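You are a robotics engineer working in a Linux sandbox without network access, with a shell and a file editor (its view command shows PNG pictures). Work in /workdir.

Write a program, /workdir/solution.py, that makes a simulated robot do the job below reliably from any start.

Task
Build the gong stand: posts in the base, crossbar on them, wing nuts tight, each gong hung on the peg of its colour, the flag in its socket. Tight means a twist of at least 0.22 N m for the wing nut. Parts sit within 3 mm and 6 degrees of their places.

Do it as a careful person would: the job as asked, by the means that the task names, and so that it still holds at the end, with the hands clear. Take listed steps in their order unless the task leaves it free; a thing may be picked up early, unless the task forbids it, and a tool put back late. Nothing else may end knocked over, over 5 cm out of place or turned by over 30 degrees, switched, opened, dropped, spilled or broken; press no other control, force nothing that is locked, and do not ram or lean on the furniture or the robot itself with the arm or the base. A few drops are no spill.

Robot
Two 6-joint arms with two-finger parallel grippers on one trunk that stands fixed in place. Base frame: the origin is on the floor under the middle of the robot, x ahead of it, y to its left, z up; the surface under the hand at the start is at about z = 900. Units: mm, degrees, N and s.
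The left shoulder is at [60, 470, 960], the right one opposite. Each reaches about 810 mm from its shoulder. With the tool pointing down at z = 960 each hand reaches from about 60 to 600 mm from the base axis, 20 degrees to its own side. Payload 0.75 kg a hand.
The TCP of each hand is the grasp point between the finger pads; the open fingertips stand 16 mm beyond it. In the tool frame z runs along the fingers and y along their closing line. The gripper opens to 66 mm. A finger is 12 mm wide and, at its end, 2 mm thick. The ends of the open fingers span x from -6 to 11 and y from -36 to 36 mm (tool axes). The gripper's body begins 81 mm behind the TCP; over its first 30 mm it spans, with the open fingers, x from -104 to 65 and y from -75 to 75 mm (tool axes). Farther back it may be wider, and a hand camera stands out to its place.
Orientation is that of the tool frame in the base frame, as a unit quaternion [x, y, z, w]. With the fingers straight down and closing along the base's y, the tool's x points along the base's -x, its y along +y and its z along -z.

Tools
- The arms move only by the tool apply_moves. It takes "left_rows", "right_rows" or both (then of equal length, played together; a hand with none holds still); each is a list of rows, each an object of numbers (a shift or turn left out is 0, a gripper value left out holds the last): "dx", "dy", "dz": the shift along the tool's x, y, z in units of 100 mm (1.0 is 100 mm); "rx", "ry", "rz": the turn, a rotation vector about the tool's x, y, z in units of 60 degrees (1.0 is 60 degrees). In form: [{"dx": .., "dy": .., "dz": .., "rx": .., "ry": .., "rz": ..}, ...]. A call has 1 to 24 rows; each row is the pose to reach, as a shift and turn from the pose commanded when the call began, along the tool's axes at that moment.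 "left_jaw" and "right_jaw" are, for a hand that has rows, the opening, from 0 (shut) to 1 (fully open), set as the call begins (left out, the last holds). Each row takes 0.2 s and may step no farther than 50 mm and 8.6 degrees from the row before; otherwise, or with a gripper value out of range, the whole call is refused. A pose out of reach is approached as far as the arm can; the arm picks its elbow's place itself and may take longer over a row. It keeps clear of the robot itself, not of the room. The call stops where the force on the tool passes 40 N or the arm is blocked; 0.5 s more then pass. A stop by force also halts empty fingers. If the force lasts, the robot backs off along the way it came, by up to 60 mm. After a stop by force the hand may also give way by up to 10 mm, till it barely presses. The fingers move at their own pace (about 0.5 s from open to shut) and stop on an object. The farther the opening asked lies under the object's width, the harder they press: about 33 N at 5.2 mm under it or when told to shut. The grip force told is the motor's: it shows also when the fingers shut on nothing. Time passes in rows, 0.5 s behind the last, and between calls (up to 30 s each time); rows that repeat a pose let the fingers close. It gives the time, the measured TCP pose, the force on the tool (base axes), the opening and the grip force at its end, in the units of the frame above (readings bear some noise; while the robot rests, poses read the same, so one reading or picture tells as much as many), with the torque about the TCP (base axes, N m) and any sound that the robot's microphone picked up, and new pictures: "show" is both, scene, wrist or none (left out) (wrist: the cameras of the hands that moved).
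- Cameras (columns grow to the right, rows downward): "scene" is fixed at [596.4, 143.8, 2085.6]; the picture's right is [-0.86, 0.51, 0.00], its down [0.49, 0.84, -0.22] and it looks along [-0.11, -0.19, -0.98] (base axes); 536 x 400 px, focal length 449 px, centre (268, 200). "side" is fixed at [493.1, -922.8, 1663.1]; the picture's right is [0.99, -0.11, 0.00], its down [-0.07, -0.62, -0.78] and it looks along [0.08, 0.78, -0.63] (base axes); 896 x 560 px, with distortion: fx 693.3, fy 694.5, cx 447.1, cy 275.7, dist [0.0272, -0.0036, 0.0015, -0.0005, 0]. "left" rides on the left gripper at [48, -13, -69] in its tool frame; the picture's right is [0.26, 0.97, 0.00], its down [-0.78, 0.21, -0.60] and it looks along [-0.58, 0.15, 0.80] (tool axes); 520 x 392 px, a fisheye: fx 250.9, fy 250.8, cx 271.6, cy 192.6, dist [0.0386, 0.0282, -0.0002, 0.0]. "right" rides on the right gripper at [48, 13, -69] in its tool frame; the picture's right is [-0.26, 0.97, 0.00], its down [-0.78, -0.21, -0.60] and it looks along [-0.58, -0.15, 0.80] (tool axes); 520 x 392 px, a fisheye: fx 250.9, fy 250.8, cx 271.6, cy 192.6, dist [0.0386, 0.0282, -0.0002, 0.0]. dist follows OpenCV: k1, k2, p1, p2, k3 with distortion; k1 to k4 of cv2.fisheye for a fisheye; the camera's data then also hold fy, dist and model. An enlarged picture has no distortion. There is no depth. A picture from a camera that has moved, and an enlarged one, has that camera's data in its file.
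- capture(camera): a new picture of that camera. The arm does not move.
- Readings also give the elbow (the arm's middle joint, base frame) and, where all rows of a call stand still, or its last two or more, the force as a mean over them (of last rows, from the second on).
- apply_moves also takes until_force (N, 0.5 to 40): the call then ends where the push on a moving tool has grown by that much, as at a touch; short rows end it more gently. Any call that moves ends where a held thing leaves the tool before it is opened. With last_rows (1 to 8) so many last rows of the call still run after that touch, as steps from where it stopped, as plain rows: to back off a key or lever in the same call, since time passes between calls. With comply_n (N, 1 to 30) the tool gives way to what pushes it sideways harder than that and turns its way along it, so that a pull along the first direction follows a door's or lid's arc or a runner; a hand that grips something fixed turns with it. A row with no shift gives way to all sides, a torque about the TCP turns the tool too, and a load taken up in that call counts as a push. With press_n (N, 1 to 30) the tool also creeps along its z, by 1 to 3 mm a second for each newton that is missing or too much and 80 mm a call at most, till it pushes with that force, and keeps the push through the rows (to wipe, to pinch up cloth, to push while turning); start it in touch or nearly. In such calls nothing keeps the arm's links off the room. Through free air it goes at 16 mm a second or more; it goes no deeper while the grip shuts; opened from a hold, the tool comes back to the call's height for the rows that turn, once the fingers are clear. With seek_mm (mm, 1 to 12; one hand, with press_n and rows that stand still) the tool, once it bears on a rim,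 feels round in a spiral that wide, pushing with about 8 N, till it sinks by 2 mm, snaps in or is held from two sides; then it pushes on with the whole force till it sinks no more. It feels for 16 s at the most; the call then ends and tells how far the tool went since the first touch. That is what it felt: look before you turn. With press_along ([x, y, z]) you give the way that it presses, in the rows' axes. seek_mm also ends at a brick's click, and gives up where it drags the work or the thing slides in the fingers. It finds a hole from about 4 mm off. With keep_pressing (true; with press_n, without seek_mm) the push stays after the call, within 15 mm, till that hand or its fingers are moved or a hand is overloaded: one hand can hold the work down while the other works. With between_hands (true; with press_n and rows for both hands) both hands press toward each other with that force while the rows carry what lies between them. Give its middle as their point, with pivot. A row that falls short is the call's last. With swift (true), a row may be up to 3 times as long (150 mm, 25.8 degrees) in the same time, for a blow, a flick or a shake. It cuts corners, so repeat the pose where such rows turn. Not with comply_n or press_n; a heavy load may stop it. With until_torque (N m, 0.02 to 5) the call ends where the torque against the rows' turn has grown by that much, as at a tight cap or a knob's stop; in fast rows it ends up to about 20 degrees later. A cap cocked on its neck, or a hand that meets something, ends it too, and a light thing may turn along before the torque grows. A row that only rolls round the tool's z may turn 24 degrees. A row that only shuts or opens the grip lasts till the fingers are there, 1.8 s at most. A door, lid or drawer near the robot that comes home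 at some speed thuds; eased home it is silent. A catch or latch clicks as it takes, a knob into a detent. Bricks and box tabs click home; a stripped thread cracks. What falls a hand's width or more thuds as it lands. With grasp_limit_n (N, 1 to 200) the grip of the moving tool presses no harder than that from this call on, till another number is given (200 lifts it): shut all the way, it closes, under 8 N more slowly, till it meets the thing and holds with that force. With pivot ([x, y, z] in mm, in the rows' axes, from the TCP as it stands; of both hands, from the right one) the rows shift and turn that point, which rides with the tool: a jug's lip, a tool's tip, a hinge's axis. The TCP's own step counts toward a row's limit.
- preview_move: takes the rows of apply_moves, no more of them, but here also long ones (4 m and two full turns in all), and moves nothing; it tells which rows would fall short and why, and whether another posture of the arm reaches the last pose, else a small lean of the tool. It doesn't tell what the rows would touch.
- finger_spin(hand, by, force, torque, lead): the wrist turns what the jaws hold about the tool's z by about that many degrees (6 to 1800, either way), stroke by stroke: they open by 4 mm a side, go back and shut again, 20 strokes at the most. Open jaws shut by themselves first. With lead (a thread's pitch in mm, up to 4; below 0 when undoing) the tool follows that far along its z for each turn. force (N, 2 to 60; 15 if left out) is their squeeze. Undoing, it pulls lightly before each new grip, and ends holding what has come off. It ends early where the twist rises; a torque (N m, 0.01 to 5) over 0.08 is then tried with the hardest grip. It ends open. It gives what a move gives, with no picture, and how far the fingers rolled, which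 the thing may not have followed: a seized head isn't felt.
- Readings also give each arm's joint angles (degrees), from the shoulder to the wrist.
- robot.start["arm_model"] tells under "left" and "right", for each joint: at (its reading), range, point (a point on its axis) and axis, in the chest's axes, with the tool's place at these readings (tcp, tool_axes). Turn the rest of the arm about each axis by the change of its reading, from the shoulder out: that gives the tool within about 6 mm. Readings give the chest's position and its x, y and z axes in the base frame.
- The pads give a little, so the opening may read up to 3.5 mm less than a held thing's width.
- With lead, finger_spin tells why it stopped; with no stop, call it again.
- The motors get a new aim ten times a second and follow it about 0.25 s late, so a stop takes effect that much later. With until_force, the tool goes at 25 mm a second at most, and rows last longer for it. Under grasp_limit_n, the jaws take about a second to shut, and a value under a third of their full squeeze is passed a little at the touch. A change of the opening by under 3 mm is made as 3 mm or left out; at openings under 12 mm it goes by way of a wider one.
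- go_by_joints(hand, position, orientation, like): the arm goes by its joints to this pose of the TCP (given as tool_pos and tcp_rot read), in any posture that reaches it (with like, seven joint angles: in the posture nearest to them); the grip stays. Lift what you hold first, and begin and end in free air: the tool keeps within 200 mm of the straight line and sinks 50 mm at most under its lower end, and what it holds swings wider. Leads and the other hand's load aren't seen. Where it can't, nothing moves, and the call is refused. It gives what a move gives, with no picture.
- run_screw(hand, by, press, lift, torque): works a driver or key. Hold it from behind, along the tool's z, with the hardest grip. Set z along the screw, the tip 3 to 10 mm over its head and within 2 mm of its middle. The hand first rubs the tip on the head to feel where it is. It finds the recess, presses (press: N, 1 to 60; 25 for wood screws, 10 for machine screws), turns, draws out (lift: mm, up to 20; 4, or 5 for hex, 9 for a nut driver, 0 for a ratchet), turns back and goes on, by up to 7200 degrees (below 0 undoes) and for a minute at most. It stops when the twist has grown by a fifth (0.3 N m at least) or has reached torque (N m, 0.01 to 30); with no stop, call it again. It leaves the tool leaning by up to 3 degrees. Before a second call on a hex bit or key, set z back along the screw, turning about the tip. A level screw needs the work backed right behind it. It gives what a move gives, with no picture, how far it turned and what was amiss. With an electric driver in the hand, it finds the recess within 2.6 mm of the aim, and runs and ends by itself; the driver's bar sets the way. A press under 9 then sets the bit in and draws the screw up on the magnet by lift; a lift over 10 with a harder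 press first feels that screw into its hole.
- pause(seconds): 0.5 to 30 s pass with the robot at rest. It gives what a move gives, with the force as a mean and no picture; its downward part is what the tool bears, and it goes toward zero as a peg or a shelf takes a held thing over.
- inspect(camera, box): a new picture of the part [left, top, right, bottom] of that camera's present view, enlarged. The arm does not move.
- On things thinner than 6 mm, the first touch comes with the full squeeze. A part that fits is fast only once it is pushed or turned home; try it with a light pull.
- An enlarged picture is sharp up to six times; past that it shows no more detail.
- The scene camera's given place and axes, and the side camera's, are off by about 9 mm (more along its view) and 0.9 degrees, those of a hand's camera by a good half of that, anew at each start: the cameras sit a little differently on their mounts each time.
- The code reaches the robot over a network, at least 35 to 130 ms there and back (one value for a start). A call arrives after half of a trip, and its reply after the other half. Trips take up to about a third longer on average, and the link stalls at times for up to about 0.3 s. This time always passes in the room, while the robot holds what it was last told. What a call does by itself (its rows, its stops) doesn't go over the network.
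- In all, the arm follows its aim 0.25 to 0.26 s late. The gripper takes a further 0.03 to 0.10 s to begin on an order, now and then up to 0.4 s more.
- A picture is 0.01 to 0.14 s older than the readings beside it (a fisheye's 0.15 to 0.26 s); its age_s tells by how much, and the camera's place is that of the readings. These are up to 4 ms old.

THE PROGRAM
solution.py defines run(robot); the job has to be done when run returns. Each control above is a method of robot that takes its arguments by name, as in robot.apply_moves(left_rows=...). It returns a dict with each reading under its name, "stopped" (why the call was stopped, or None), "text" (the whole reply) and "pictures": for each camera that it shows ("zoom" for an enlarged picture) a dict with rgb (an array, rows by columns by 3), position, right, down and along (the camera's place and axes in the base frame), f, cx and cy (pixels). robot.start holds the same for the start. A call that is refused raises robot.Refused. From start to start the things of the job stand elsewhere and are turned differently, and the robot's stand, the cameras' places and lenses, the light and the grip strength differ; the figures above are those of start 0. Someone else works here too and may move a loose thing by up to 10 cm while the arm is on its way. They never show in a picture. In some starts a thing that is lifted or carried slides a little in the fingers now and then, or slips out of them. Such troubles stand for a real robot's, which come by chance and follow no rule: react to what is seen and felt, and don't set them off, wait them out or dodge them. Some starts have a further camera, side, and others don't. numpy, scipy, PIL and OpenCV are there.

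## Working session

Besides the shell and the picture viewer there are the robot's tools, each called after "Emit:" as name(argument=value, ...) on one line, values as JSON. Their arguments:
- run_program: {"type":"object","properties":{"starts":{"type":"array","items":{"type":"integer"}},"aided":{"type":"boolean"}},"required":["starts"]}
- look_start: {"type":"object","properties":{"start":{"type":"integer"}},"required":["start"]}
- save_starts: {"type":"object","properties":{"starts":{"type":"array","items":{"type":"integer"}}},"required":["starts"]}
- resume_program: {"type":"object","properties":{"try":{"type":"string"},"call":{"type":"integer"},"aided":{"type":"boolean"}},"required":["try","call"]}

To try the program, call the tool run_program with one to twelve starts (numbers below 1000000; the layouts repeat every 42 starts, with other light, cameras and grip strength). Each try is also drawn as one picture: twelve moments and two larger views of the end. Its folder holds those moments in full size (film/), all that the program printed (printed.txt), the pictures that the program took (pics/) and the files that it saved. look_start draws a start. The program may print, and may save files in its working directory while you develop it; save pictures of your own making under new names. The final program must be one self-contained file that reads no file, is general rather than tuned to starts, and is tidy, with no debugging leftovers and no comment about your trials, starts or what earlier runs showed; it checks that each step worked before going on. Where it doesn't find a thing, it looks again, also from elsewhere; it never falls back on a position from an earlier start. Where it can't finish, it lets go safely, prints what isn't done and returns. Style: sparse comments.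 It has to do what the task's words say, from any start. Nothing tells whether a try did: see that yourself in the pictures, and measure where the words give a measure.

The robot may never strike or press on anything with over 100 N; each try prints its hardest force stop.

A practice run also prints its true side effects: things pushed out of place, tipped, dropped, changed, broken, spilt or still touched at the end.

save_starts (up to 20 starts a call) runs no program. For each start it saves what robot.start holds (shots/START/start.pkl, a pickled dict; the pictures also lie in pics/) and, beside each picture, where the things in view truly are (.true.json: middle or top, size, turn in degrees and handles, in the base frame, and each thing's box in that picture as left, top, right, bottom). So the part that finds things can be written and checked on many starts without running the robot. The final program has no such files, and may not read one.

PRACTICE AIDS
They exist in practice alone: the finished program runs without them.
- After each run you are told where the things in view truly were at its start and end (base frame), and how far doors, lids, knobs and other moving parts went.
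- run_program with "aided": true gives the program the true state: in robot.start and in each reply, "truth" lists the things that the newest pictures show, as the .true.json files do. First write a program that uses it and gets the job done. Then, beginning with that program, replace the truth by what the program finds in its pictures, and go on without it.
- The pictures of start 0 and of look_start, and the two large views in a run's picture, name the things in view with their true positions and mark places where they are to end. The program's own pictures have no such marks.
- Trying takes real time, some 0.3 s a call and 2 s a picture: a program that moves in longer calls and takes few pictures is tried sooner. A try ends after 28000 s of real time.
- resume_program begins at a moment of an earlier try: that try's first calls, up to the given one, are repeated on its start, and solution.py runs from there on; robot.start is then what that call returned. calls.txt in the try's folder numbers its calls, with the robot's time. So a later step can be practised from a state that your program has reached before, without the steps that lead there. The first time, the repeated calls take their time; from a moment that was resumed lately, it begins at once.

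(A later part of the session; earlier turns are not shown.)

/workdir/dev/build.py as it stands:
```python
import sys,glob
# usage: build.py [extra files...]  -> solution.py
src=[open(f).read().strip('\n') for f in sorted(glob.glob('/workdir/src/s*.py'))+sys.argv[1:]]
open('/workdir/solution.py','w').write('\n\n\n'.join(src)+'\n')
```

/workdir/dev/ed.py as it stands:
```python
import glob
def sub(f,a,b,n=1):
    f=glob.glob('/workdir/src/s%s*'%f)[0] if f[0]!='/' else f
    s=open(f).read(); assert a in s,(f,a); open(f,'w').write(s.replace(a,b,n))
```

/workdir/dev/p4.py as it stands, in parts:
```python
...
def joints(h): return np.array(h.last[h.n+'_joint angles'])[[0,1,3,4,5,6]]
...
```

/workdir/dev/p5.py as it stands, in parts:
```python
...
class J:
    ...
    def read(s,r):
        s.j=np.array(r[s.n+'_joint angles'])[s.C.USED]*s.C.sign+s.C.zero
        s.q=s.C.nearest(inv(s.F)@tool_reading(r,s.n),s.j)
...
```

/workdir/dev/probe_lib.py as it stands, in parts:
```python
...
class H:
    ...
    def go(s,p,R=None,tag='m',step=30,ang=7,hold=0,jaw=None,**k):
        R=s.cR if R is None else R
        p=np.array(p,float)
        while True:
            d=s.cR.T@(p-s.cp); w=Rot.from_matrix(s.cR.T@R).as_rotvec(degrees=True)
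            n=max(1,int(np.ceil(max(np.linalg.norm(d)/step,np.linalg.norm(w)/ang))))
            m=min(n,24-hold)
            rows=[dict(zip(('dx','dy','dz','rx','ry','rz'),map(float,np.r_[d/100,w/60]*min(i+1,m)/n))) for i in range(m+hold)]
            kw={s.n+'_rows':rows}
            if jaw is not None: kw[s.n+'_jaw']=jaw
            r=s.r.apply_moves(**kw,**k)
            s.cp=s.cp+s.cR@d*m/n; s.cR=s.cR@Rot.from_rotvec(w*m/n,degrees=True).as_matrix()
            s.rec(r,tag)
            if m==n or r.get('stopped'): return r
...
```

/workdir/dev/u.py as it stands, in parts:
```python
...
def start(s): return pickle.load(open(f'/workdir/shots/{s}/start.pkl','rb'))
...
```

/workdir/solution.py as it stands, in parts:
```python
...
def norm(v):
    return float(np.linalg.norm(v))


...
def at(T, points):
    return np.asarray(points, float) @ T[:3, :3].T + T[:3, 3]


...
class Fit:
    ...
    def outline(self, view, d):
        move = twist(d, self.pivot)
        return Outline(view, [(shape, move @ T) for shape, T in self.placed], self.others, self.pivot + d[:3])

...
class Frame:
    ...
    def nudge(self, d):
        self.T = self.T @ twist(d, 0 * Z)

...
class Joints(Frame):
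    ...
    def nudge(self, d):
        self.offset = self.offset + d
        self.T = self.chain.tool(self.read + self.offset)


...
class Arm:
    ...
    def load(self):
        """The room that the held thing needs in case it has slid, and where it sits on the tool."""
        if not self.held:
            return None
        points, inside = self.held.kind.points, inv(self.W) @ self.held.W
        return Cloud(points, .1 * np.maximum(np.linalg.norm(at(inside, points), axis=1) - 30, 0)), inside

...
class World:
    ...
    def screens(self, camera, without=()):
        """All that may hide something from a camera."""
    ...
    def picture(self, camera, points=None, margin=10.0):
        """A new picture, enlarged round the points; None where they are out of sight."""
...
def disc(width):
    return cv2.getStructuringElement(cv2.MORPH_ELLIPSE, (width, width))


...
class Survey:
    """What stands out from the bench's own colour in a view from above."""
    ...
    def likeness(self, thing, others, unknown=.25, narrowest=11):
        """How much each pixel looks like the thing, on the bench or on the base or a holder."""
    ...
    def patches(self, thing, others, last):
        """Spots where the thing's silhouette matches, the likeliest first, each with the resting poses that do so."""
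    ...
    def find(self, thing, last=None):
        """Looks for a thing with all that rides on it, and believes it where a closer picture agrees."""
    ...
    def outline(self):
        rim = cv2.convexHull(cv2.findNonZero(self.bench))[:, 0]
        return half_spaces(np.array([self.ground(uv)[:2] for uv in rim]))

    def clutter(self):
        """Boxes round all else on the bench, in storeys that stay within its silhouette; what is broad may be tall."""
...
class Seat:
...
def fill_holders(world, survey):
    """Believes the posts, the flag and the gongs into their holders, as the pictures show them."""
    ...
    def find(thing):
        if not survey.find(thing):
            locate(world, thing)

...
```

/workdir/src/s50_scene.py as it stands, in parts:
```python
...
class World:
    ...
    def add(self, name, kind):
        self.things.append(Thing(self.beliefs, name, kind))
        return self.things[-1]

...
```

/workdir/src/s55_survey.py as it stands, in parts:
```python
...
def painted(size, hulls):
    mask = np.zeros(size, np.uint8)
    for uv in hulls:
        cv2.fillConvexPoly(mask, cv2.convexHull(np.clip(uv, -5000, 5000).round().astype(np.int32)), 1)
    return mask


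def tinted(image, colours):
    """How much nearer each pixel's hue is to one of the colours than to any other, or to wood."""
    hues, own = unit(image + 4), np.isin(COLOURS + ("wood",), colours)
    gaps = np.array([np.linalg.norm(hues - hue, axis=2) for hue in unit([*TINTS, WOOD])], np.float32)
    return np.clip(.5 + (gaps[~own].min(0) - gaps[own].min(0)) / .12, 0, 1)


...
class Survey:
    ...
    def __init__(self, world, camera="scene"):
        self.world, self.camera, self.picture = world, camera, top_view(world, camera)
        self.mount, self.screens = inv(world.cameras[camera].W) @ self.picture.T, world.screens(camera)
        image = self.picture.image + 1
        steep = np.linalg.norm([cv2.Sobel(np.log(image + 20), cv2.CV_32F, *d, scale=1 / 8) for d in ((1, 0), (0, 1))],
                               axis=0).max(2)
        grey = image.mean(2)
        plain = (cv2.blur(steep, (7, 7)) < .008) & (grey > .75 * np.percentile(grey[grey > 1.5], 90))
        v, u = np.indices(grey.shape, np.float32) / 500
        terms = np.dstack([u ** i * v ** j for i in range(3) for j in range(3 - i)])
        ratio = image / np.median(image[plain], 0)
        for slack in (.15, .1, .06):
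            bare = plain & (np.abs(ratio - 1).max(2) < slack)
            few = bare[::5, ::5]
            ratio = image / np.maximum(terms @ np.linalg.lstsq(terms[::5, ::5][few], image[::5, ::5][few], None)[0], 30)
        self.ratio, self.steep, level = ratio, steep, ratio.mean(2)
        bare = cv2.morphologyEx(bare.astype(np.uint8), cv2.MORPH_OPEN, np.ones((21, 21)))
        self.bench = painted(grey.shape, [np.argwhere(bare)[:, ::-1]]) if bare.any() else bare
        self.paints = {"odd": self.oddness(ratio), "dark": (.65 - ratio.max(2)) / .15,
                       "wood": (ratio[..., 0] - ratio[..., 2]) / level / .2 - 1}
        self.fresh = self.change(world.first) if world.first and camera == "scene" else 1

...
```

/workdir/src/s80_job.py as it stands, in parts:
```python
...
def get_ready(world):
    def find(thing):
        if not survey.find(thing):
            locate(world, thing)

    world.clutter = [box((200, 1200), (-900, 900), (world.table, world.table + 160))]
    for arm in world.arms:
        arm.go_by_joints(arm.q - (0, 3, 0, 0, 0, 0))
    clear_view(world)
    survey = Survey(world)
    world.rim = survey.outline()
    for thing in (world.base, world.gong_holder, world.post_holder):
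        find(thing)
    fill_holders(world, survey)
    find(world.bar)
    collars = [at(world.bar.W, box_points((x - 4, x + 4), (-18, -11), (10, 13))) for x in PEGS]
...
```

View /workdir/runs/056_start308/film.png

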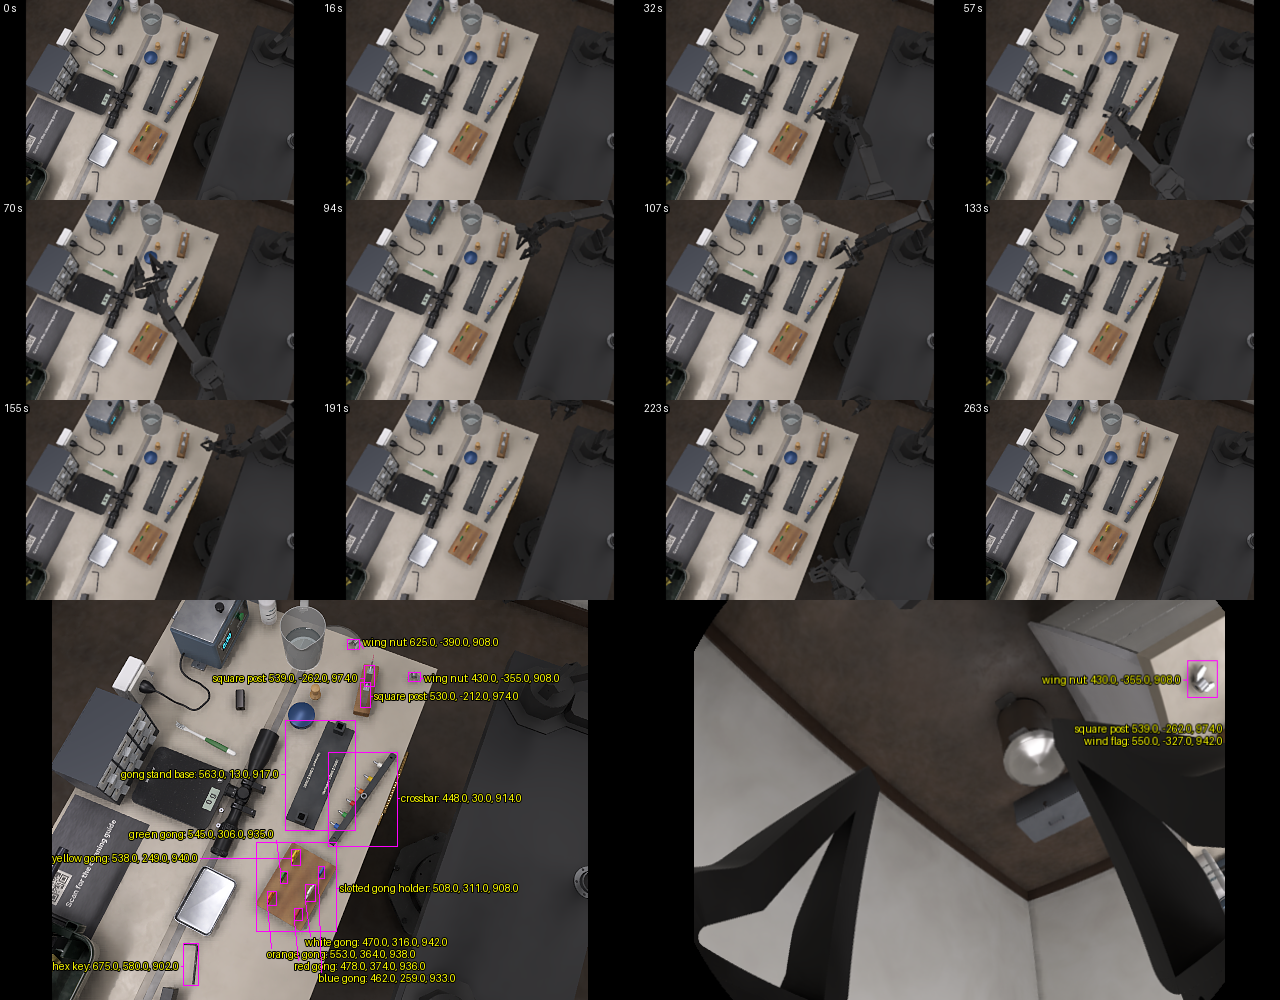

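```bash
cd /workdir; cat src/s35_world.py src/s50_scene.py; awk '{print $1,$2,$4}' runs/056_start308/calls.txt | tr '\n' ';' | sed 's/apply_moves/m/g; s/go_by_joints/J/g; s/inspect/i/g; s/capture/c/g' | fold -w 200; ls shots | tr '\n' ' '
```

```text
# ---------------------------------------------------------------- what is known of the world

def carry(T, pivot):
    """Turns a twist in T's own axes into one in the world's axes about the pivot."""
    R = T[:3, :3]
    return np.block([[R, np.radians(skew(T[:3, 3] - pivot) @ R)], [0 * R, R]])


class Beliefs:
    """A Kalman filter over the errors of all frames: cameras, arms and things."""

    def __init__(self):
        self.frames, self.cov = [], np.zeros((0, 0))

    def saved(self):
        return self.cov.copy(), [dict(vars(frame_)) for frame_ in self.frames]

    def restore(self, saved):
        self.cov = saved[0].copy()
        for frame_, state in zip(self.frames, saved[1]):
            vars(frame_).update(state)

    def effect(self, a, b, pivot):
        return a.effect(pivot) - (b.effect(pivot) if b else 0)

    def spread(self, a, b, pivot):
        H = self.effect(a, b, pivot)
        return H @ self.cov @ H.T

    def doubt(self, a, b, pivot, ignore=0 * Z):
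        """The largest spread of a point of a against b, and its way; one way may be left out."""
        across = np.eye(3) - np.outer(ignore, ignore)
        sizes, axes = np.linalg.eigh(across @ self.spread(a, b, pivot)[:3, :3] @ across)
        return float(np.sqrt(sizes[-1])), axes[:, -1]

    def learn(self, a, b, pivot, rows, values, noise, gate=np.inf):
        """Takes in that rows times a's twist against b equals the values, unless that is too much of a surprise."""
        H = rows @ self.effect(a, b, pivot)
        link = self.cov @ H.T
        weigh = np.linalg.inv(H @ link + noise)
        if values @ weigh @ values > gate:
            return False
        self.cov = self.cov - link @ weigh @ link.T
        self.cov = (self.cov + self.cov.T) / 2
        errors = link @ weigh @ values
        for frame_ in self.frames:
            frame_.nudge(errors[frame_.slot])
        return True

    def tell(self, a, b, W, sigmas, gate=np.inf):
        """Takes in that a lies at W against b, to within sigmas along and about W's axes."""
        rows = np.linalg.inv(carry(W, W[:3, 3]))
        return self.learn(a, b, W[:3, 3], rows, rows @ untwist(W @ inv(a.W), W[:3, 3]),
                          np.diag(np.square(sigmas)), gate)


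class Frame:
    def __init__(self, beliefs, T, sigmas, parent=None):
        self.beliefs, self.T, self.parent = beliefs, T, parent
        self.slot = slice(len(beliefs.cov), len(beliefs.cov) + 6)
        beliefs.cov = np.pad(beliefs.cov, (0, 6))
        beliefs.cov[self.slot, self.slot] = np.diag(np.square(sigmas))
        beliefs.frames.append(self)

    @property
    def W(self):
        return self.parent.W @ self.T if self.parent else self.T

    def own_effect(self, pivot):
        return carry(self.W, pivot)

    def effect(self, pivot):
        H = self.parent.effect(pivot) if self.parent else np.zeros((6, len(self.beliefs.cov)))
        H[:, self.slot] += self.own_effect(pivot)
        return H

    def nudge(self, d):
        self.T = self.T @ twist(d, 0 * Z)

    def fade(self, keep):
        self.beliefs.cov[self.slot] *= keep
        self.beliefs.cov[:, self.slot] *= keep

    def loosen(self, sigmas, about=None):
        """Adds doubt along and about the axes of a world pose, or the frame's own."""
        about = self.W if about is None else about
        A = np.linalg.solve(carry(self.W, about[:3, 3]), carry(about, about[:3, 3]))
        self.beliefs.cov[self.slot, self.slot] += (A * np.square(sigmas)) @ A.T

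    def attach(self, parent):
        W, A = self.W, np.eye(len(self.beliefs.cov))
        A[self.slot] = np.linalg.solve(carry(W, W[:3, 3]), self.beliefs.effect(self, parent, W[:3, 3]))
        self.beliefs.cov = A @ self.beliefs.cov @ A.T
        self.parent, self.T = parent, inv(parent.W) @ W if parent else W

    def put(self, W, sigmas, parent=None, about=None):
        self.parent, self.T = parent, inv(parent.W) @ W if parent else W
        self.fade(0)
        self.loosen(sigmas, about)

    def rides_on(self, other):
        return self is other or (self.parent is not None and self.parent.rides_on(other))


class Marker:
    """A pose that is fixed on a frame."""

    def __init__(self, on, T):
        self.W, self.effect = on.W @ T, on.effect


class Joints(Frame):
    """The pose that the joint readings give, with the errors of their zeros."""

    def __init__(self, beliefs, chain, parent):
        super().__init__(beliefs, np.eye(4), (1, 1, 1, 2.5, 2.5, 2.5), parent)
        self.chain, self.read, self.offset = chain, np.zeros(6), np.zeros(6)

    def own_effect(self, pivot):
        return carry(self.W, pivot) @ self.chain.jacobian(self.read + self.offset)

    def nudge(self, d):
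        self.offset = self.offset + d
        self.T = self.chain.tool(self.read + self.offset)
# ---------------------------------------------------------------- the robot's room and its cameras

def solid_shape(boxes):
    s = Shape()
    for T, half in boxes:
        s.solid(at(T, box_points(*zip(-half, half))))
    return s


HAND_SHAPE, FOREARM_SHAPE = solid_shape(HAND), solid_shape(FOREARM)
OWN_HAND_SHAPE = solid_shape(HAND[:4])


class World:
    def __init__(self, robot):
        self.robot, self.beliefs = robot, Beliefs()
        self.left, self.right = self.arms = Arm(self, "left"), Arm(self, "right")
        self.whole = {name: View(picture) for name, picture in robot.start["pictures"].items()}
        self.cameras = {"scene": Frame(self.beliefs, self.whole["scene"].told, (7, 7, 12, .6, .6, .6)),
                        "left": self.left.camera, "right": self.right.camera}
        self.table, self.clutter, self.things, self.rim, self.pegs = 900.0, [], [], None, {}
        self.first, self.threaded, self.tight = None, set(), set()
        post, nut = post_kind(), nut_kind()
        self.base, self.bar, self.flag = (self.add(*row) for row in (
            ("base", base_kind()), ("crossbar", bar_kind()), ("flag", flag_kind())))
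        self.gong_holder = self.add("gong holder", holder_kind(180, 130, 16))
        self.post_holder = self.add("post holder", holder_kind(150, 45, 24))
        self.posts, self.nuts = [self.add("post", post) for _ in "ab"], [self.add("wing nut", nut) for _ in "ab"]
        self.gongs = {colour: self.add(colour + " gong", gong_kind(colour)) for colour in COLOURS}

    def add(self, name, kind):
        self.things.append(Thing(self.beliefs, name, kind))
        return self.things[-1]

    def other(self, arm):
        return self.right if arm is self.left else self.left

    def act(self, control, **arguments):
        try:
            reply = getattr(self.robot, control)(**arguments)
        except self.robot.Refused as why:
            raise Trouble("%s was refused: %s" % (control, why))
        for arm in self.arms:
            arm.take_readings(reply)
        return reply

    def lay(self, thing):
        """Takes in that a thing rests level on what is under it, unless it looks otherwise or may be propped up."""
        W, centre, loose = thing.W, thing.centre, bool(thing.grips)
        props = self.props([other for other in self.things if other.rides_on(thing)]) if loose else []
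        floor = max([self.table] + [T[2, 3] + half[2] for T, half in props if T[2, 3] < centre[2]
                                    and (np.abs(at(inv(T), centre)) < half)[:2].all()])
        rest = max(thing.kind.rests, key=lambda T: T[2, :3] @ W[2, :3])
        spot = flat_pose(*centre[:2], floor, yaw_of(W[:3, 0]))
        if thing.kind.cloud.gaps(shifted(spot @ rest, 2 * Z), props)[0] < 1.5:
            return False
        sigmas = (99, 99, .5, 3, 14, 99) if thing.kind.rolls else (99, 99, .1, .05, .05, 99)
        return self.beliefs.tell(Marker(thing, inv(rest)), None, spot, sigmas, 25 if loose else np.inf)

    def landing(self, high, low, short):
        """The point so much short of where a line down to the bench first meets something known."""
        line = np.linspace(high, low, 100)
        met = np.any([box_distance(at(inv(T), line), half) < 0 for T, half in self.props()], 0)
        return line[met.argmax() if met.any() else -1] + short * unit(high - low)

    def cluttered(self, spot):
        return any(box_distance(at(inv(T), spot), half) < 1 for T, half in self.clutter)

    def trim_clutter(self):
        """Drops the boxes that only stand for what tall ones hid from the camera; tells whether there were any."""
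        eye, tall, kept = self.cameras["scene"].W[:3, 3], [b for b in self.clutter if b[1][2] > 60], []
        for T, half in self.clutter:
            corners = at(T, box_points(*zip(-half[:2], half[:2]), [0]))
            rays = corners[:, None] + np.linspace(0, .16, 30)[:, None] * (eye - corners)[:, None]
            hidden = [(box_distance(at(inv(B), rays), size) < 6).any(1) for B, size in tall]
            if half[2] > 60 or not np.any(hidden, 0).all():
                kept.append((T, half))
        trimmed, self.clutter = len(kept) < len(self.clutter), kept
        return trimmed

    def inland(self, points):
        """How far points lie within each of the bench's edges, and last, how far short of the stand's back."""
        return -points[..., :2] @ self.rim[:, :2].T - self.rim[:, 2]

    def peril(self, thing, points):
        """A rough chance that a thing falling from these points gets off the bench or behind the stand."""
        spread = 25 + (.6 if thing.kind.rolls else .3) * np.maximum(points[..., 2:] - self.table, 0)
        chances = np.exp(np.minimum(-self.inland(points) / spread, 1.5))
        return chances[..., :-1].max(-1) + chances[..., -1] / 3

    def jostle(self):
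        """After a touch the stand may have shifted, and what isn't tight yet may have wobbled."""
        self.base.loosen((.4, .4, 0, 0, 0, .15))
        play = .2 if len(self.tight) == 2 else 1
        for post in self.posts:
            if post.mounted:
                post.loosen(play * np.array([.1, .1, .1, .5, .3, .3]))
        if self.bar.mounted:
            self.bar.loosen(play * np.array([.7, 1.2, .2, 1.5, .1, .3]))
            for post, x in zip(self.posts, (-SPAN, SPAN)):
                self.beliefs.tell(Marker(self.bar, pose((x, 0, 0))), post,
                                  pose(at(post.W, SHOULDER * Z), self.bar.W[:3, :3]), (.6, .6, 1, 99, 99, 99))

    def props(self, without=()):
        """The arms' feet and all things that are in no hand."""
        boxes = [box((-90, 90), (-90, 90), (-100, 50), arm.stand) for arm in self.arms]
        for thing in self.things:
            if (thing.found or thing.mounted) and thing not in (*without, self.left.held, self.right.held):
                boxes += thing.boxes
        return boxes

    def fixed_boxes(self, without=()):
        return [box((-500, 1500), (-1500, 1500), (self.table - 500, self.table))] + self.clutter + self.props(without)

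    def obstacles(self, arm):
        """What an arm has to keep off: the things, and the other arm."""
        other = self.other(arm)
        return self.fixed_boxes() + (other.held.boxes if other.held not in (None, arm.held) else []), other.boxes()

    def screens(self, camera, without=()):
        """All that may hide something from a camera."""
        placed = [(thing.kind.shape, thing.W) for thing in self.things if thing.found and thing not in without]
        for arm in self.arms:
            tool, forearm = arm.poses(arm.q)
            if arm.tool not in without:
                placed += fingers_at(tool, arm.width)
            placed += [(OWN_HAND_SHAPE, tool)] if camera == arm.name else [(HAND_SHAPE, tool), (FOREARM_SHAPE, forearm)]
        return placed

    def blank(self, camera):
        """The camera's whole view as it stands now, to project with."""
        view = copy.copy(self.whole[camera])
        view.T = self.cameras[camera].W
        return view

    def picture(self, camera, points=None, margin=10.0):
        """A new picture, enlarged round the points; None where they are out of sight."""
        view = self.blank(camera)
        if points is None:
            return View(self.robot.capture(camera=camera)["pictures"][camera], view.T)
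        uv = view.pixels(points)
        seen = view.inside(uv) & ((points - view.T[:3, 3]) @ view.T[:3, 2] > 20)
        if not seen.any():
            return None
        size = np.array([view.width, view.height])
        shape = np.ones(2) if view.dist is not None else size / size[0]
        half = (np.ptp(uv[seen], axis=0) / 2 + margin * view.scale(points[seen].mean(0))) / shape
        if view.dist is not None and half.max() > 150:
            return self.picture(camera)
        half = np.clip(half.max(), size[0] / 12, (size / shape).min() / 2 - 1) * shape
        middle = np.clip((uv[seen].min(0) + uv[seen].max(0)) / 2, half, size - half - 1)
        reply = self.robot.inspect(camera=camera, box=np.r_[middle - half, middle + half].round(1).tolist())
        return View(reply["pictures"]["zoom"], view.T)

    def observe(self, view, camera, thing, *fellows, slack=(1.0, 1.0), least=.45):
        """Fits a thing in a picture and learns from it: True, False where it isn't there, None if out of sight."""
        eye, hand = self.cameras[camera], next((arm for arm in self.arms if arm.tool is thing), None)
        view.T, others = eye.W, self.screens(camera, (thing, *fellows))
        placed = fingers_at(hand.W, hand.width) if hand else [(t.kind.shape, t.W) for t in (thing, *fellows)]
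        line = Outline(view, placed, others, 0 * Z)
        shown, extra = line.weight.sum(), np.repeat(slack, 3)
        if shown < 16:
            return None
        pivot = line.points.mean(0)
        spread = 1.5 * self.beliefs.spread(thing, eye, pivot) + np.diag(extra ** 2)
        # Gleams and threads drown the outline in a very close picture; few edges, or edges far off, may be chance.
        for view in dict.fromkeys((view, view.shrunk(int(view.scale(pivot) / 2.25)))):
            fit = Fit(view, placed, spread, pivot, others)
            if shown > 12 + 3 * slack[0] and fit.quality > least + 1.5 / shown + .005 * fit.d @ fit.prior @ fit.d:
                break
        else:
            return False if shown > 24 else None
        rows, values = fit.measurement(view)
        noise = np.eye(len(rows)) + bool(fellows) * (rows * extra ** 2) @ rows.T
        if not self.beliefs.learn(thing, eye, pivot, rows, values, noise, 25):
            thing.loosen(6 * [.3] if hand else 1.5 * extra, pose(pivot))
            for arm in self.arms:
                if eye.rides_on(arm.tool) != thing.rides_on(arm.tool):
                    arm.tool.loosen(extra * np.repeat((1.5, .4), 3))
            return self.beliefs.learn(thing, eye, pivot, rows, values, noise, 40)
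        return True

    def look(self, camera, things, points=None, margin=10.0, slacks=((1, 1), (3, 3))):
        """Observes things in one new picture, searching wider for those that aren't found at once."""
        if points is None:
            points = np.vstack([at(thing.W, thing.kind.points) for thing in things])
        view = self.picture(camera, points, margin)
        verdicts = dict.fromkeys(things, view and False)
        for slack, thing in itertools.product(slacks, things):
            if verdicts[thing] is False:
                verdicts[thing] = self.observe(view, camera, thing, slack=slack)
        return list(verdicts.values())

    def sight(self, thing, cameras):
        """Whether one of the cameras finds a thing near where it is believed."""
        return any([self.look(camera, [thing], margin=16, slacks=((1, 1), (3, 4), (6, 8)))[0] for camera in cameras])

    def spin(self, thing, camera):
        """Believes a thing that is free to turn in its seat at the angle that fits a picture best."""
        view, others = self.picture(camera, at(thing.W, thing.kind.points)), self.screens(camera, [thing])
        spread = self.beliefs.spread(thing, self.cameras[camera], thing.centre) + np.diag([2, 2, 2, 2, 2, 100])
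        if view:
            thing.T = thing.T @ max(turned(0 * Z, 30), key=lambda T: Fit(
                view, [(thing.kind.shape, thing.W @ T)], spread, thing.centre, others).quality)
            thing.loosen((0, 0, 0, 0, 0, 15))
1 2.0 J;2 2.9 J;3 6.9 m;4 10.4 m;5 10.5 c;6 10.8 i;7 11.1 i;8 11.3 i;9 11.6 i;10 11.8 i;11 12.1 i;12 12.3 i;13 12.6 i;14 12.8 i;15 13.2 i;16 13.5 i;17 13.7 i;18 15.2 i;19 16.3 i;20 17.7 i;21 18.0 i;22
 20.2 i;23 25.0 m;24 25.2 c;25 31.6 m;26 32.8 m;27 32.9 c;28 37.2 m;29 38.6 J;30 40.8 m;31 40.9 c;32 47.2 m;33 49.9 m;34 50.0 c;35 56.6 m;36 62.2 m;37 63.6 m;38 63.7 c;39 69.7 m;40 71.0 J;41 76.5 m;42
 77.9 m;43 78.0 c;44 86.2 m;45 89.5 m;46 94.4 m;47 94.5 c;48 101.0 m;49 103.8 m;50 103.9 c;51 107.4 m;52 108.8 J;53 112.8 m;54 112.9 c;55 119.2 m;56 124.6 m;57 126.0 m;58 126.2 c;59 132.7 m;60 135.2 m
;61 136.5 J;62 139.4 m;63 139.5 c;64 145.7 m;65 151.1 m;66 155.0 m;67 155.1 c;68 162.8 m;69 165.3 m;70 171.4 i;71 177.7 c;72 178.0 i;73 178.3 i;74 178.6 i;75 178.8 i;76 179.0 i;77 179.3 i;78 179.5 i;7
9 179.8 i;80 180.0 i;81 180.2 i;82 180.5 i;83 180.7 i;84 190.5 m;85 190.7 c;86 197.7 m;87 197.9 c;88 206.1 m;89 206.9 m;90 207.1 c;91 213.6 i;92 216.4 m;93 216.5 c;94 223.4 m;95 223.6 c;96 230.2 m;97 
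230.3 c;98 237.2 m;99 237.3 c;100 243.3 i;101 243.6 i;102 246.4 m;103 246.6 c;104 255.3 m;105 256.1 m;106 261.6 m;107 262.9 m;0 1 10 11 12 13 14 15 16 17 18 19 2 20 21 22 23 24 25 26 27 28 29 3 36 4 5 6 7 8 9 
```

Emit:
save_starts(starts=[308])

```text
shots/308: start.pkl, pics/000_scene.true.json, pics/000_right.true.json, pics/000_left.true.json, pics/000_side.true.json
```

```bash
cd /workdir/dev; export OMP_NUM_THREADS=1 OPENBLAS_NUM_THREADS=1 PYTHONPATH=.:$PYTHONPATH; cat > rep.py <<'E'
# offline replay of a try's first survey
import sys,glob,os,json,pickle
exec(open(os.environ.get('SOL','/workdir/solution.py')).read())
def pic(p):
    j=json.load(open(p[:-3]+'json')); j['rgb']=cv2.imread(p)[:,:,::-1].copy(); return j
class Rep:
    Refused=KeyError
    def __init__(s,d,start=None):
        s.files=sorted([p for p in glob.glob(d+'/pics/*.png') if not os.path.basename(p).startswith('000')],key=lambda p:int(os.path.basename(p).split('_')[0]))
        s.start=pickle.load(open('/workdir/shots/0/start.pkl','rb')); s.start['pictures']['scene']=pic(d+'/pics/000_scene.png'); s.i=0
    def nxt(s,kind):
        p=s.files[s.i]; assert kind in p,(p,kind); s.i+=1; return {'pictures':{kind:pic(p)}}
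    def capture(s,camera): return s.nxt(camera)
    def inspect(s,camera,box): return s.nxt('zoom')
def first(d):
    r=Rep(d); w=World(r)
    for a in w.arms: a.joints.read=np.array([25.0*a.side,-14,96,0,95,0]); a.joints.nudge(0)
    return r,w,Survey(w)
E
cat > r308.py <<'E'
exec(open('rep.py').read())
r,w,s=first('/workdir/runs/056_start308')
print(r.i)
nut=w.nuts[0]; like=s.likeness(nut,w.screens('scene'))
im=s.picture.rgb.astype(np.uint8)[:,:,::-1].copy()
cs=cv2.findContours(s.bench,cv2.RETR_EXTERNAL,cv2.CHAIN_APPROX_SIMPLE)[0]; im2=im.copy(); cv2.drawContours(im2,cs,-1,(0,0,255),1)
out=np.hstack([im2[800:1100,200:670],np.dstack(3*[(like*255).astype(np.uint8)])[800:1100,200:670]])
cv2.imwrite('o.png',cv2.resize(out,None,fx=1.5,fy=1.5))
ps,step=s.patches(nut,w.screens('scene'),None)
for rows in ps: print(at(rows[0][1],nut.kind.centre).round(),rows[0][0])
E
python3 r308.py
```

```text
13
[ 456. -355.  908.] 0.796
[701. 531. 908.] 0.7544
[681. 557. 911.] 0.671
[ 697. -215.  908.] 0.67
[671. 585. 911.] 0.6646
[486. 163. 908.] 0.6523
[488. 163. 908.] 0.6523
[ 428. -106.  908.] 0.641
[ 683. -196.  908.] 0.6064
[ 731. -297.  908.] 0.588
[476. 388. 911.] 0.546
[ 552. -132.  911.] 0.5405
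[550. 149. 911.] 0.5317
[576. 213. 911.] 0.525
[677. 485. 911.] 0.5205
[458. 226. 911.] 0.5156
[616. 149. 911.] 0.5137
[600. 372. 911.] 0.51
[ 566. -194.  911.] 0.51
[ 590. -341.  911.] 0.5073
[ 624. -128.  911.] 0.506
[667. 356. 911.] 0.5044
[478.  11. 911.] 0.4878
```

View /workdir/dev/o.png

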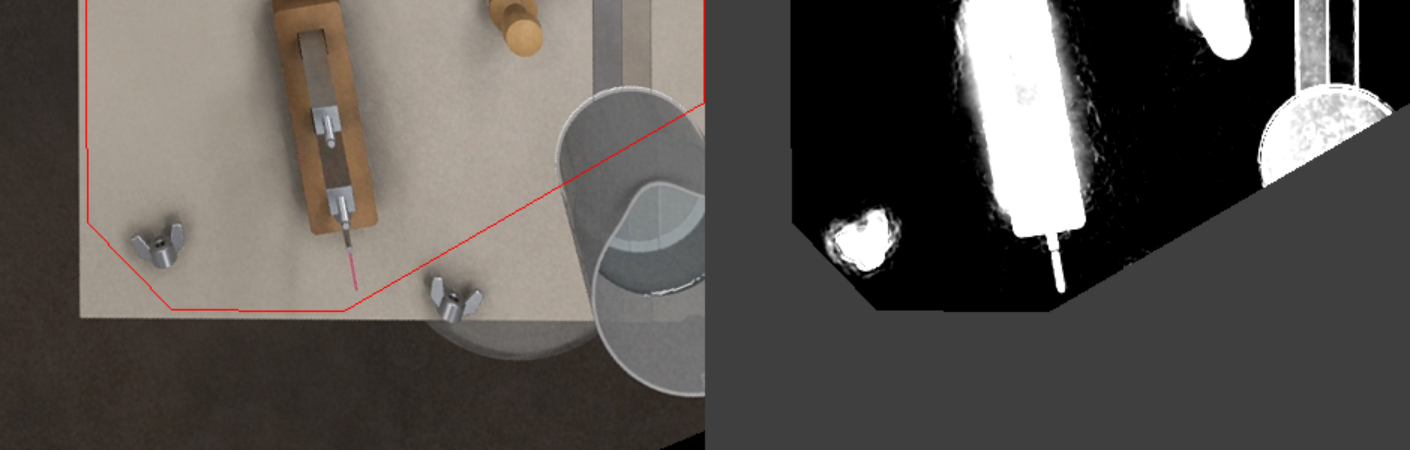

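```bash
cd /workdir/dev; export OMP_NUM_THREADS=1 OPENBLAS_NUM_THREADS=1 PYTHONPATH=.:$PYTHONPATH; cat > hulls.py <<'E'
exec(open('rep.py').read())
out={}; seen=set(); part=int(sys.argv[1])
ds=sorted(glob.glob('/workdir/runs/0[2345]*_start*'),reverse=True)
for d in ds:
    st=int(d.split('start')[-1])
    if st in seen or st%2!=part: continue
    try: r,w,s=first(d)
    except Exception as e: continue
    seen.add(st)
    out[st]=dict(d=d,hull=cv2.convexHull(cv2.findNonZero(s.bench))[:,0],im=cv2.resize(s.picture.rgb.astype(np.uint8),None,fx=.25,fy=.25,interpolation=cv2.INTER_AREA))
pickle.dump(out,open('hulls%d.pkl'%part,'wb')); print(len(out))
E
time (timeout 550 python3 hulls.py 0 & timeout 550 python3 hulls.py 1; wait)
```

```text
29
33
real	1m44.790s
user	3m8.352s
sys	0m4.203s
```

```bash
cd /workdir/dev; export OMP_NUM_THREADS=1 OPENBLAS_NUM_THREADS=1 PYTHONPATH=.:$PYTHONPATH; cat > hv.py <<'E'
import pickle,cv2,numpy as np
D={**pickle.load(open('hulls0.pkl','rb')),**pickle.load(open('hulls1.pkl','rb'))}
rows=[]
for st,v in D.items():
    h=v['hull']; R=cv2.minAreaRect(h); b=cv2.boxPoints(R)
    rows.append((cv2.contourArea(h)/(R[1][0]*R[1][1]),st,(R[2]+45)%90-45,b))
rows.sort(key=lambda r:r[0])
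print([(s,s%42,round(f,2),round(a,1)) for f,s,a,_ in rows])
ims=[]
for f,s,a,b in rows[:24]:
    im=D[s]['im'][:,:,::-1].copy(); cv2.polylines(im,[(D[s]['hull']/4).round().astype(np.int32)],True,(0,0,255),1); cv2.polylines(im,[(b/4).round().astype(np.int32)],True,(0,255,0),1); cv2.putText(im,str(s),(2,14),0,.5,(0,255,255),1); ims.append(im)
cv2.imwrite('o.png',np.vstack([np.hstack(ims[i:i+8]) for i in (0,8,16)]))
E
python3 hv.py
```

```text
[(146, 20, 0.83, 0.0), (314, 20, 0.83, -0.3), (148, 22, 0.84, 0.0), (302, 8, 0.84, 0.6), (34, 34, 0.88, 0.0), (73, 31, 0.89, -1.1), (37, 37, 0.9, 0.3), (78, 36, 0.91, -0.7), (136, 10, 0.92, -0.1), (147, 21, 0.92, 0.0), (41, 41, 0.93, 0.0), (304, 10, 0.93, -0.9), (81, 39, 0.93, 0.0), (39, 39, 0.93, 0.0), (307, 13, 0.94, -0.3), (32, 32, 0.94, 0.0), (308, 14, 0.94, 0.0), (204, 36, 0.94, 0.0), (120, 36, 0.94, 0.0), (306, 12, 0.95, 1.1), (116, 32, 0.95, -0.9), (31, 31, 0.95, 0.0), (33, 33, 0.95, -1.1), (35, 35, 0.95, -1.0), (75, 33, 0.96, 0.0), (315, 21, 0.96, 0.0), (79, 37, 0.96, 0.0), (40, 40, 0.96, 0.6), (115, 31, 0.96, 0.0), (312, 18, 0.97, 0.4), (80, 38, 0.97, 0.0), (77, 35, 0.97, 0.0), (144, 18, 0.97, 0.0), (301, 7, 0.97, 0.0), (76, 34, 0.97, 0.0), (82, 40, 0.97, 0.4), (30, 30, 0.97, 0.0), (180, 12, 0.97, 0.0), (36, 36, 0.97, 0.0), (145, 19, 0.97, 0.0), (72, 30, 0.97, -0.5), (187, 19, 0.98, 0.0), (38, 38, 0.98, 0.0), (309, 15, 0.98, 0.0), (288, 36, 0.98, 0.0), (305, 11, 0.98, -0.8), (310, 16, 0.98, 0.0), (114, 30, 0.98, 0.0), (191, 23, 0.98, 0.0), (311, 17, 0.98, 0.0), (313, 19, 0.98, 0.0), (300, 6, 0.98, 0.0), (303, 9, 0.98, 0.0), (171, 3, 0.98, 0.0), (143, 17, 0.98, 0.0), (83, 41, 0.99, 0.0), (74, 32, 0.99, 0.0), (151, 25, 0.99, 0.0), (149, 23, 0.99, 0.0), (200, 32, 0.99, 0.0), (246, 36, 0.99, 0.0), (162, 36, 1.0, 0.0)]
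```

View /workdir/dev/o.png

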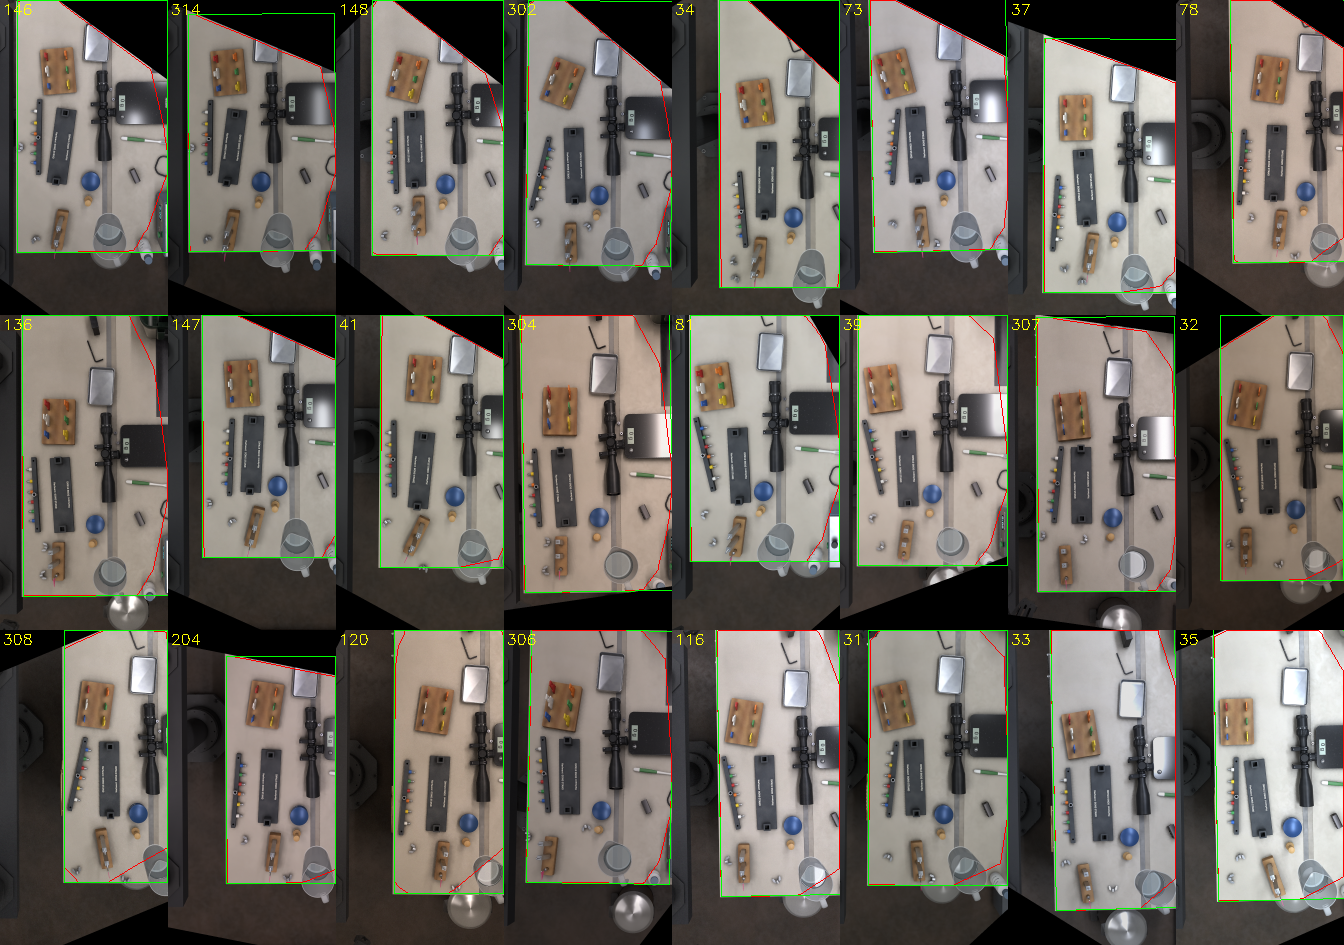

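Emit:
save_starts(starts=[30,31,32,33,34,35,37,38,39,40,41])

```text
shots/30: start.pkl, pics/000_scene.true.json, pics/000_right.true.json, pics/000_left.true.json, pics/000_side.true.json
shots/31: start.pkl, pics/000_scene.true.json, pics/000_right.true.json, pics/000_left.true.json, pics/000_side.true.json
shots/32: start.pkl, pics/000_scene.true.json, pics/000_right.true.json, pics/000_left.true.json, pics/000_side.true.json
shots/33: start.pkl, pics/000_scene.true.json, pics/000_right.true.json, pics/000_left.true.json, pics/000_side.true.json
shots/34: start.pkl, pics/000_scene.true.json, pics/000_right.true.json, pics/000_left.true.json, pics/000_side.true.json
shots/35: start.pkl, pics/000_scene.true.json, pics/000_right.true.json, pics/000_left.true.json, pics/000_side.true.json
shots/37: start.pkl, pics/000_scene.true.json, pics/000_right.true.json, pics/000_left.true.json, pics/000_side.true.json
shots/38: start.pkl, pics/000_scene.true.json, pics/000_right.true.json, pics/000_left.true.json, pics/000_side.true.json
shots/39: start.pkl, pics/000_scene.true.json, pics/000_right.true.json, pics/000_left.true.json, pics/000_side.true.json
shots/40: start.pkl, pics/000_scene.true.json, pics/000_right.true.json, pics/000_left.true.json, pics/000_side.true.json
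shots/41: start.pkl, pics/000_scene.true.json, pics/000_right.true.json, pics/000_left.true.json, pics/000_side.true.json
```

```bash
cd /workdir/dev; export OMP_NUM_THREADS=1 OPENBLAS_NUM_THREADS=1 PYTHONPATH=.:$PYTHONPATH
python3 - <<'E'
from ed import sub
sub('55','''        self.bench = painted(grey.shape, [np.argwhere(bare)[:, ::-1]]) if bare.any() else bare
''','''        self.bench = bench_round(bare, camera == "scene") & (grey > 1.01)
''')
sub('55','''def tinted(image, colours):''','''def bench_round(bare, whole):
    """The area that bare patches span; seen whole, the bench is a rectangle, though things may hide its corners."""
    if not bare.any():
        return bare
    spots = cv2.findNonZero(bare)[:, 0]
    return painted(bare.shape, [cv2.boxPoints(cv2.minAreaRect(spots)) if whole else spots])


def tinted(image, colours):''')
E
python3 build.py; python3 lint.py | head -4; grep -n "self.image" ../src/s20_view.py
python3 - <<'E'
import json; print(json.load(open('/workdir/shots/308/pics/000_scene.true.json')).__class__); print(str(json.load(open('/workdir/shots/308/pics/000_scene.true.json')))[:300])
E
```

```text
unused []
undefined set()
lines 3049 long []
over120 0
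15:        self.image = cv2.GaussianBlur(self.rgb.astype(np.float32), (0, 0), .7)
33:        part.rgb, part.image, part.maps = self.rgb[v0:v1, u0:u1], self.image[v0:v1, u0:u1], {}
62:        image = self.image if image is None else image
69:            gx, gy = (cv2.Sobel(self.image, cv2.CV_32F, *d, scale=1 / 8) for d in ((1, 0), (0, 1)))
70:            level = cv2.blur(self.image.mean(2), (5, 5)) + 40
<class 'dict'>
{'time_s': 0.0, 'things': [{'name': 'gong stand base', 'centre': [563.0, 13.0, 917.0], 'size': [300.0, 80.0, 34.0], 'yaw': -90.0, 'tilt': 0, 'foot_top_z': [900.0, 934.0], 'box': [233, 120, 303, 230]}, {'name': 'square post', 'centre': [530.0, -212.0, 974.0], 'size': [16.0, 16.0, 138.0], 'yaw': -80.0
```

```bash
cd /workdir/dev; export OMP_NUM_THREADS=1 OPENBLAS_NUM_THREADS=1 PYTHONPATH=.:$PYTHONPATH
python3 - <<'E'
from ed import sub
sub('55','''        grey = image.mean(2)
        plain = (cv2.blur(steep, (7, 7)) < .008) & (grey > .75 * np.percentile(grey[grey > 1.5], 90))
''','''        grey = image.mean(2)
        shown = cv2.erode(np.uint8(grey > 1.5), disc(13))
        plain = (cv2.blur(steep, (7, 7)) < .008) & (grey > .75 * np.percentile(grey[grey > 1.5], 90))
''')
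sub('55','bench_round(bare, camera == "scene") & (grey > 1.01)','bench_round(bare, camera == "scene") & shown')
E
python3 build.py
cat > nutfind.py <<'E'
exec(open('rep.py').read())
D={**pickle.load(open('hulls0.pkl','rb')),**pickle.load(open('hulls1.pkl','rb'))}
out={}
for st in ([int(a) for a in sys.argv[2:]] or sorted(D)):
    r,w,s=first(D[st]['d'])
    w.look=lambda *a,**k:[True]; w.picture=lambda *a,**k:s.view
    ok=[s.find(t) for t in (w.base,w.gong_holder,w.post_holder)]
    fill_holders(w,s); ok.append(s.find(w.bar)); w.clutter=s.clutter()
    T=[t for t in json.load(open('/workdir/shots/%d/pics/000_scene.true.json'%(st%42)))['things']]
    nuts=[np.array(t['centre']) for t in T if t['name']=='wing nut']; b=[t for t in T if 'base' in t['name']]
    off=w.base.centre-b[0]['centre'] if b else 0
    res=[]
    for n in w.nuts:
        f=s.find(n); res.append(round(min([norm((n.centre-off-c)[:2]) for c in nuts]+[999])) if f else None)
    cl=s.clutter(); vol=sum(8*h.prod() for _,h in cl)/1e6
    out[st]=(all(ok),len(nuts),res,len(cl),round(vol,1),cl,s.outline(),[n.W for n in w.nuts])
pickle.dump(out,open(sys.argv[1],'wb'))
E
cp ../solution.py /tmp/new.py; time (SOL=/workdir/final_054.py timeout 570 python3 nutfind.py nf_old.pkl & SOL=/tmp/new.py timeout 570 python3 nutfind.py nf_new.pkl; wait)
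```

```text
real	9m30.016s
user	18m43.819s
sys	0m2.977s
```

```bash
cd /workdir/dev; export OMP_NUM_THREADS=1 OPENBLAS_NUM_THREADS=1 PYTHONPATH=.:$PYTHONPATH
python3 - <<'E'
s=open('nutfind.py').read()
s=s.replace("\npickle.dump(out,open(sys.argv[1],'wb'))","\n    pickle.dump(out,open(sys.argv[1],'wb')); print(st,st%42,*out[st][:5],flush=True)")
open('nutfind.py','w').write(s)
E
A=$(python3 -c "import pickle;print(*sorted(pickle.load(open('hulls0.pkl','rb')),reverse=True))"); B=$(python3 -c "import pickle;print(*sorted(pickle.load(open('hulls1.pkl','rb')),reverse=True))")
(SOL=/tmp/new.py timeout 560 python3 nutfind.py nf_a.pkl $A > nf_a.txt 2>&1 & SOL=/tmp/new.py timeout 560 python3 nutfind.py nf_b.pkl $B > nf_b.txt 2>&1; wait); paste nf_a.txt nf_b.txt
```

```text
314 20 True 2 [3, 4] 330 40.1	315 21 True 2 [2, 2] 293 34.2
312 18 True 2 [2, 2] 301 33.1	313 19 True 2 [4, 757] 326 31.2
310 16 True 2 [2, 2] 289 28.4	311 17 True 2 [1, 3] 289 23.0
308 14 True 2 [4, 3] 251 23.5	309 15 True 2 [1, 0] 337 30.5
306 12 True 2 [3, 6] 345 34.6	307 13 True 2 [2, 1] 362 34.2
304 10 True 2 [5, 2] 423 42.4	305 11 True 2 [3, 5] 280 30.4
302 8 True 2 [2, 3] 342 39.9	303 9 True 2 [1, 1] 274 30.0
300 6 True 2 [3, 3] 308 26.0	301 7 True 2 [3, 2] 238 12.3
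288 36 True 2 [1, 2] 313 26.4	191 23 True 2 [3, 2] 283 29.2
246 36 True 2 [1, 3] 288 24.5	187 19 True 2 [2, 3] 282 29.5
204 36 True 2 [3, 2] 203 24.2	171 3 True 2 [3, 2] 324 29.4
200 32 True 2 [2, 1] 294 20.4	151 25 True 2 [1, 3] 315 27.3
180 12 True 2 [2, 1] 266 14.8	149 23 True 2 [2, 3] 280 27.6
162 36 True 2 [3, 2] 281 21.1	147 21 True 2 [2, 2] 276 31.1
148 22 True 2 [1, 1] 254 29.8	145 19 True 2 [3, 3] 337 33.6
146 20 True 2 [2, 1] 360 42.9	143 17 True 2 [3, 1] 326 31.1
144 18 True 2 [2, 2] 309 32.7	115 31 True 2 [1, 2] 308 31.2
136 10 True 2 [3, 2] 383 50.2	83 41 True 2 [3, 5] 299 28.3
120 36 True 2 [1, 2] 272 25.4	81 39 True 2 [0, 1] 352 42.8
116 32 True 2 [6, 6] 287 27.2	79 37 True 2 [0, 1] 332 39.1
114 30 True 2 [2, 2] 317 30.9	77 35 True 2 [2, 3] 300 29.9
82 40 True 2 [3, 5] 342 32.9	75 33 True 2 [5, 7] 336 35.2
80 38 True 2 [2, 4] 317 29.5	73 31 True 2 [7, 7] 300 32.2
78 36 True 2 [2, 5] 251 25.3	41 41 True 2 [3, 5] 258 29.7
76 34 True 2 [2, 4] 311 32.5	39 39 True 2 [1, 2] 345 45.9
74 32 True 2 [1, 1] 308 28.0	37 37 True 2 [2, 1] 294 30.2
72 30 True 2 [1, 2] 281 31.9	35 35 True 2 [7, 6] 348 27.3
40 40 True 2 [3, 5] 342 37.3	33 33 True 2 [6, 7] 334 23.1
38 38 True 2 [4, 4] 219 30.2	31 31 True 2 [2, 4] 337 35.5
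36 36 True 2 [3, 8] 276 25.0	
34 34 True 2 [2, 3] 250 29.6	
32 32 True 2 [3, 3] 308 30.2	
30 30 True 2 [3, 5] 282 29.5	
```

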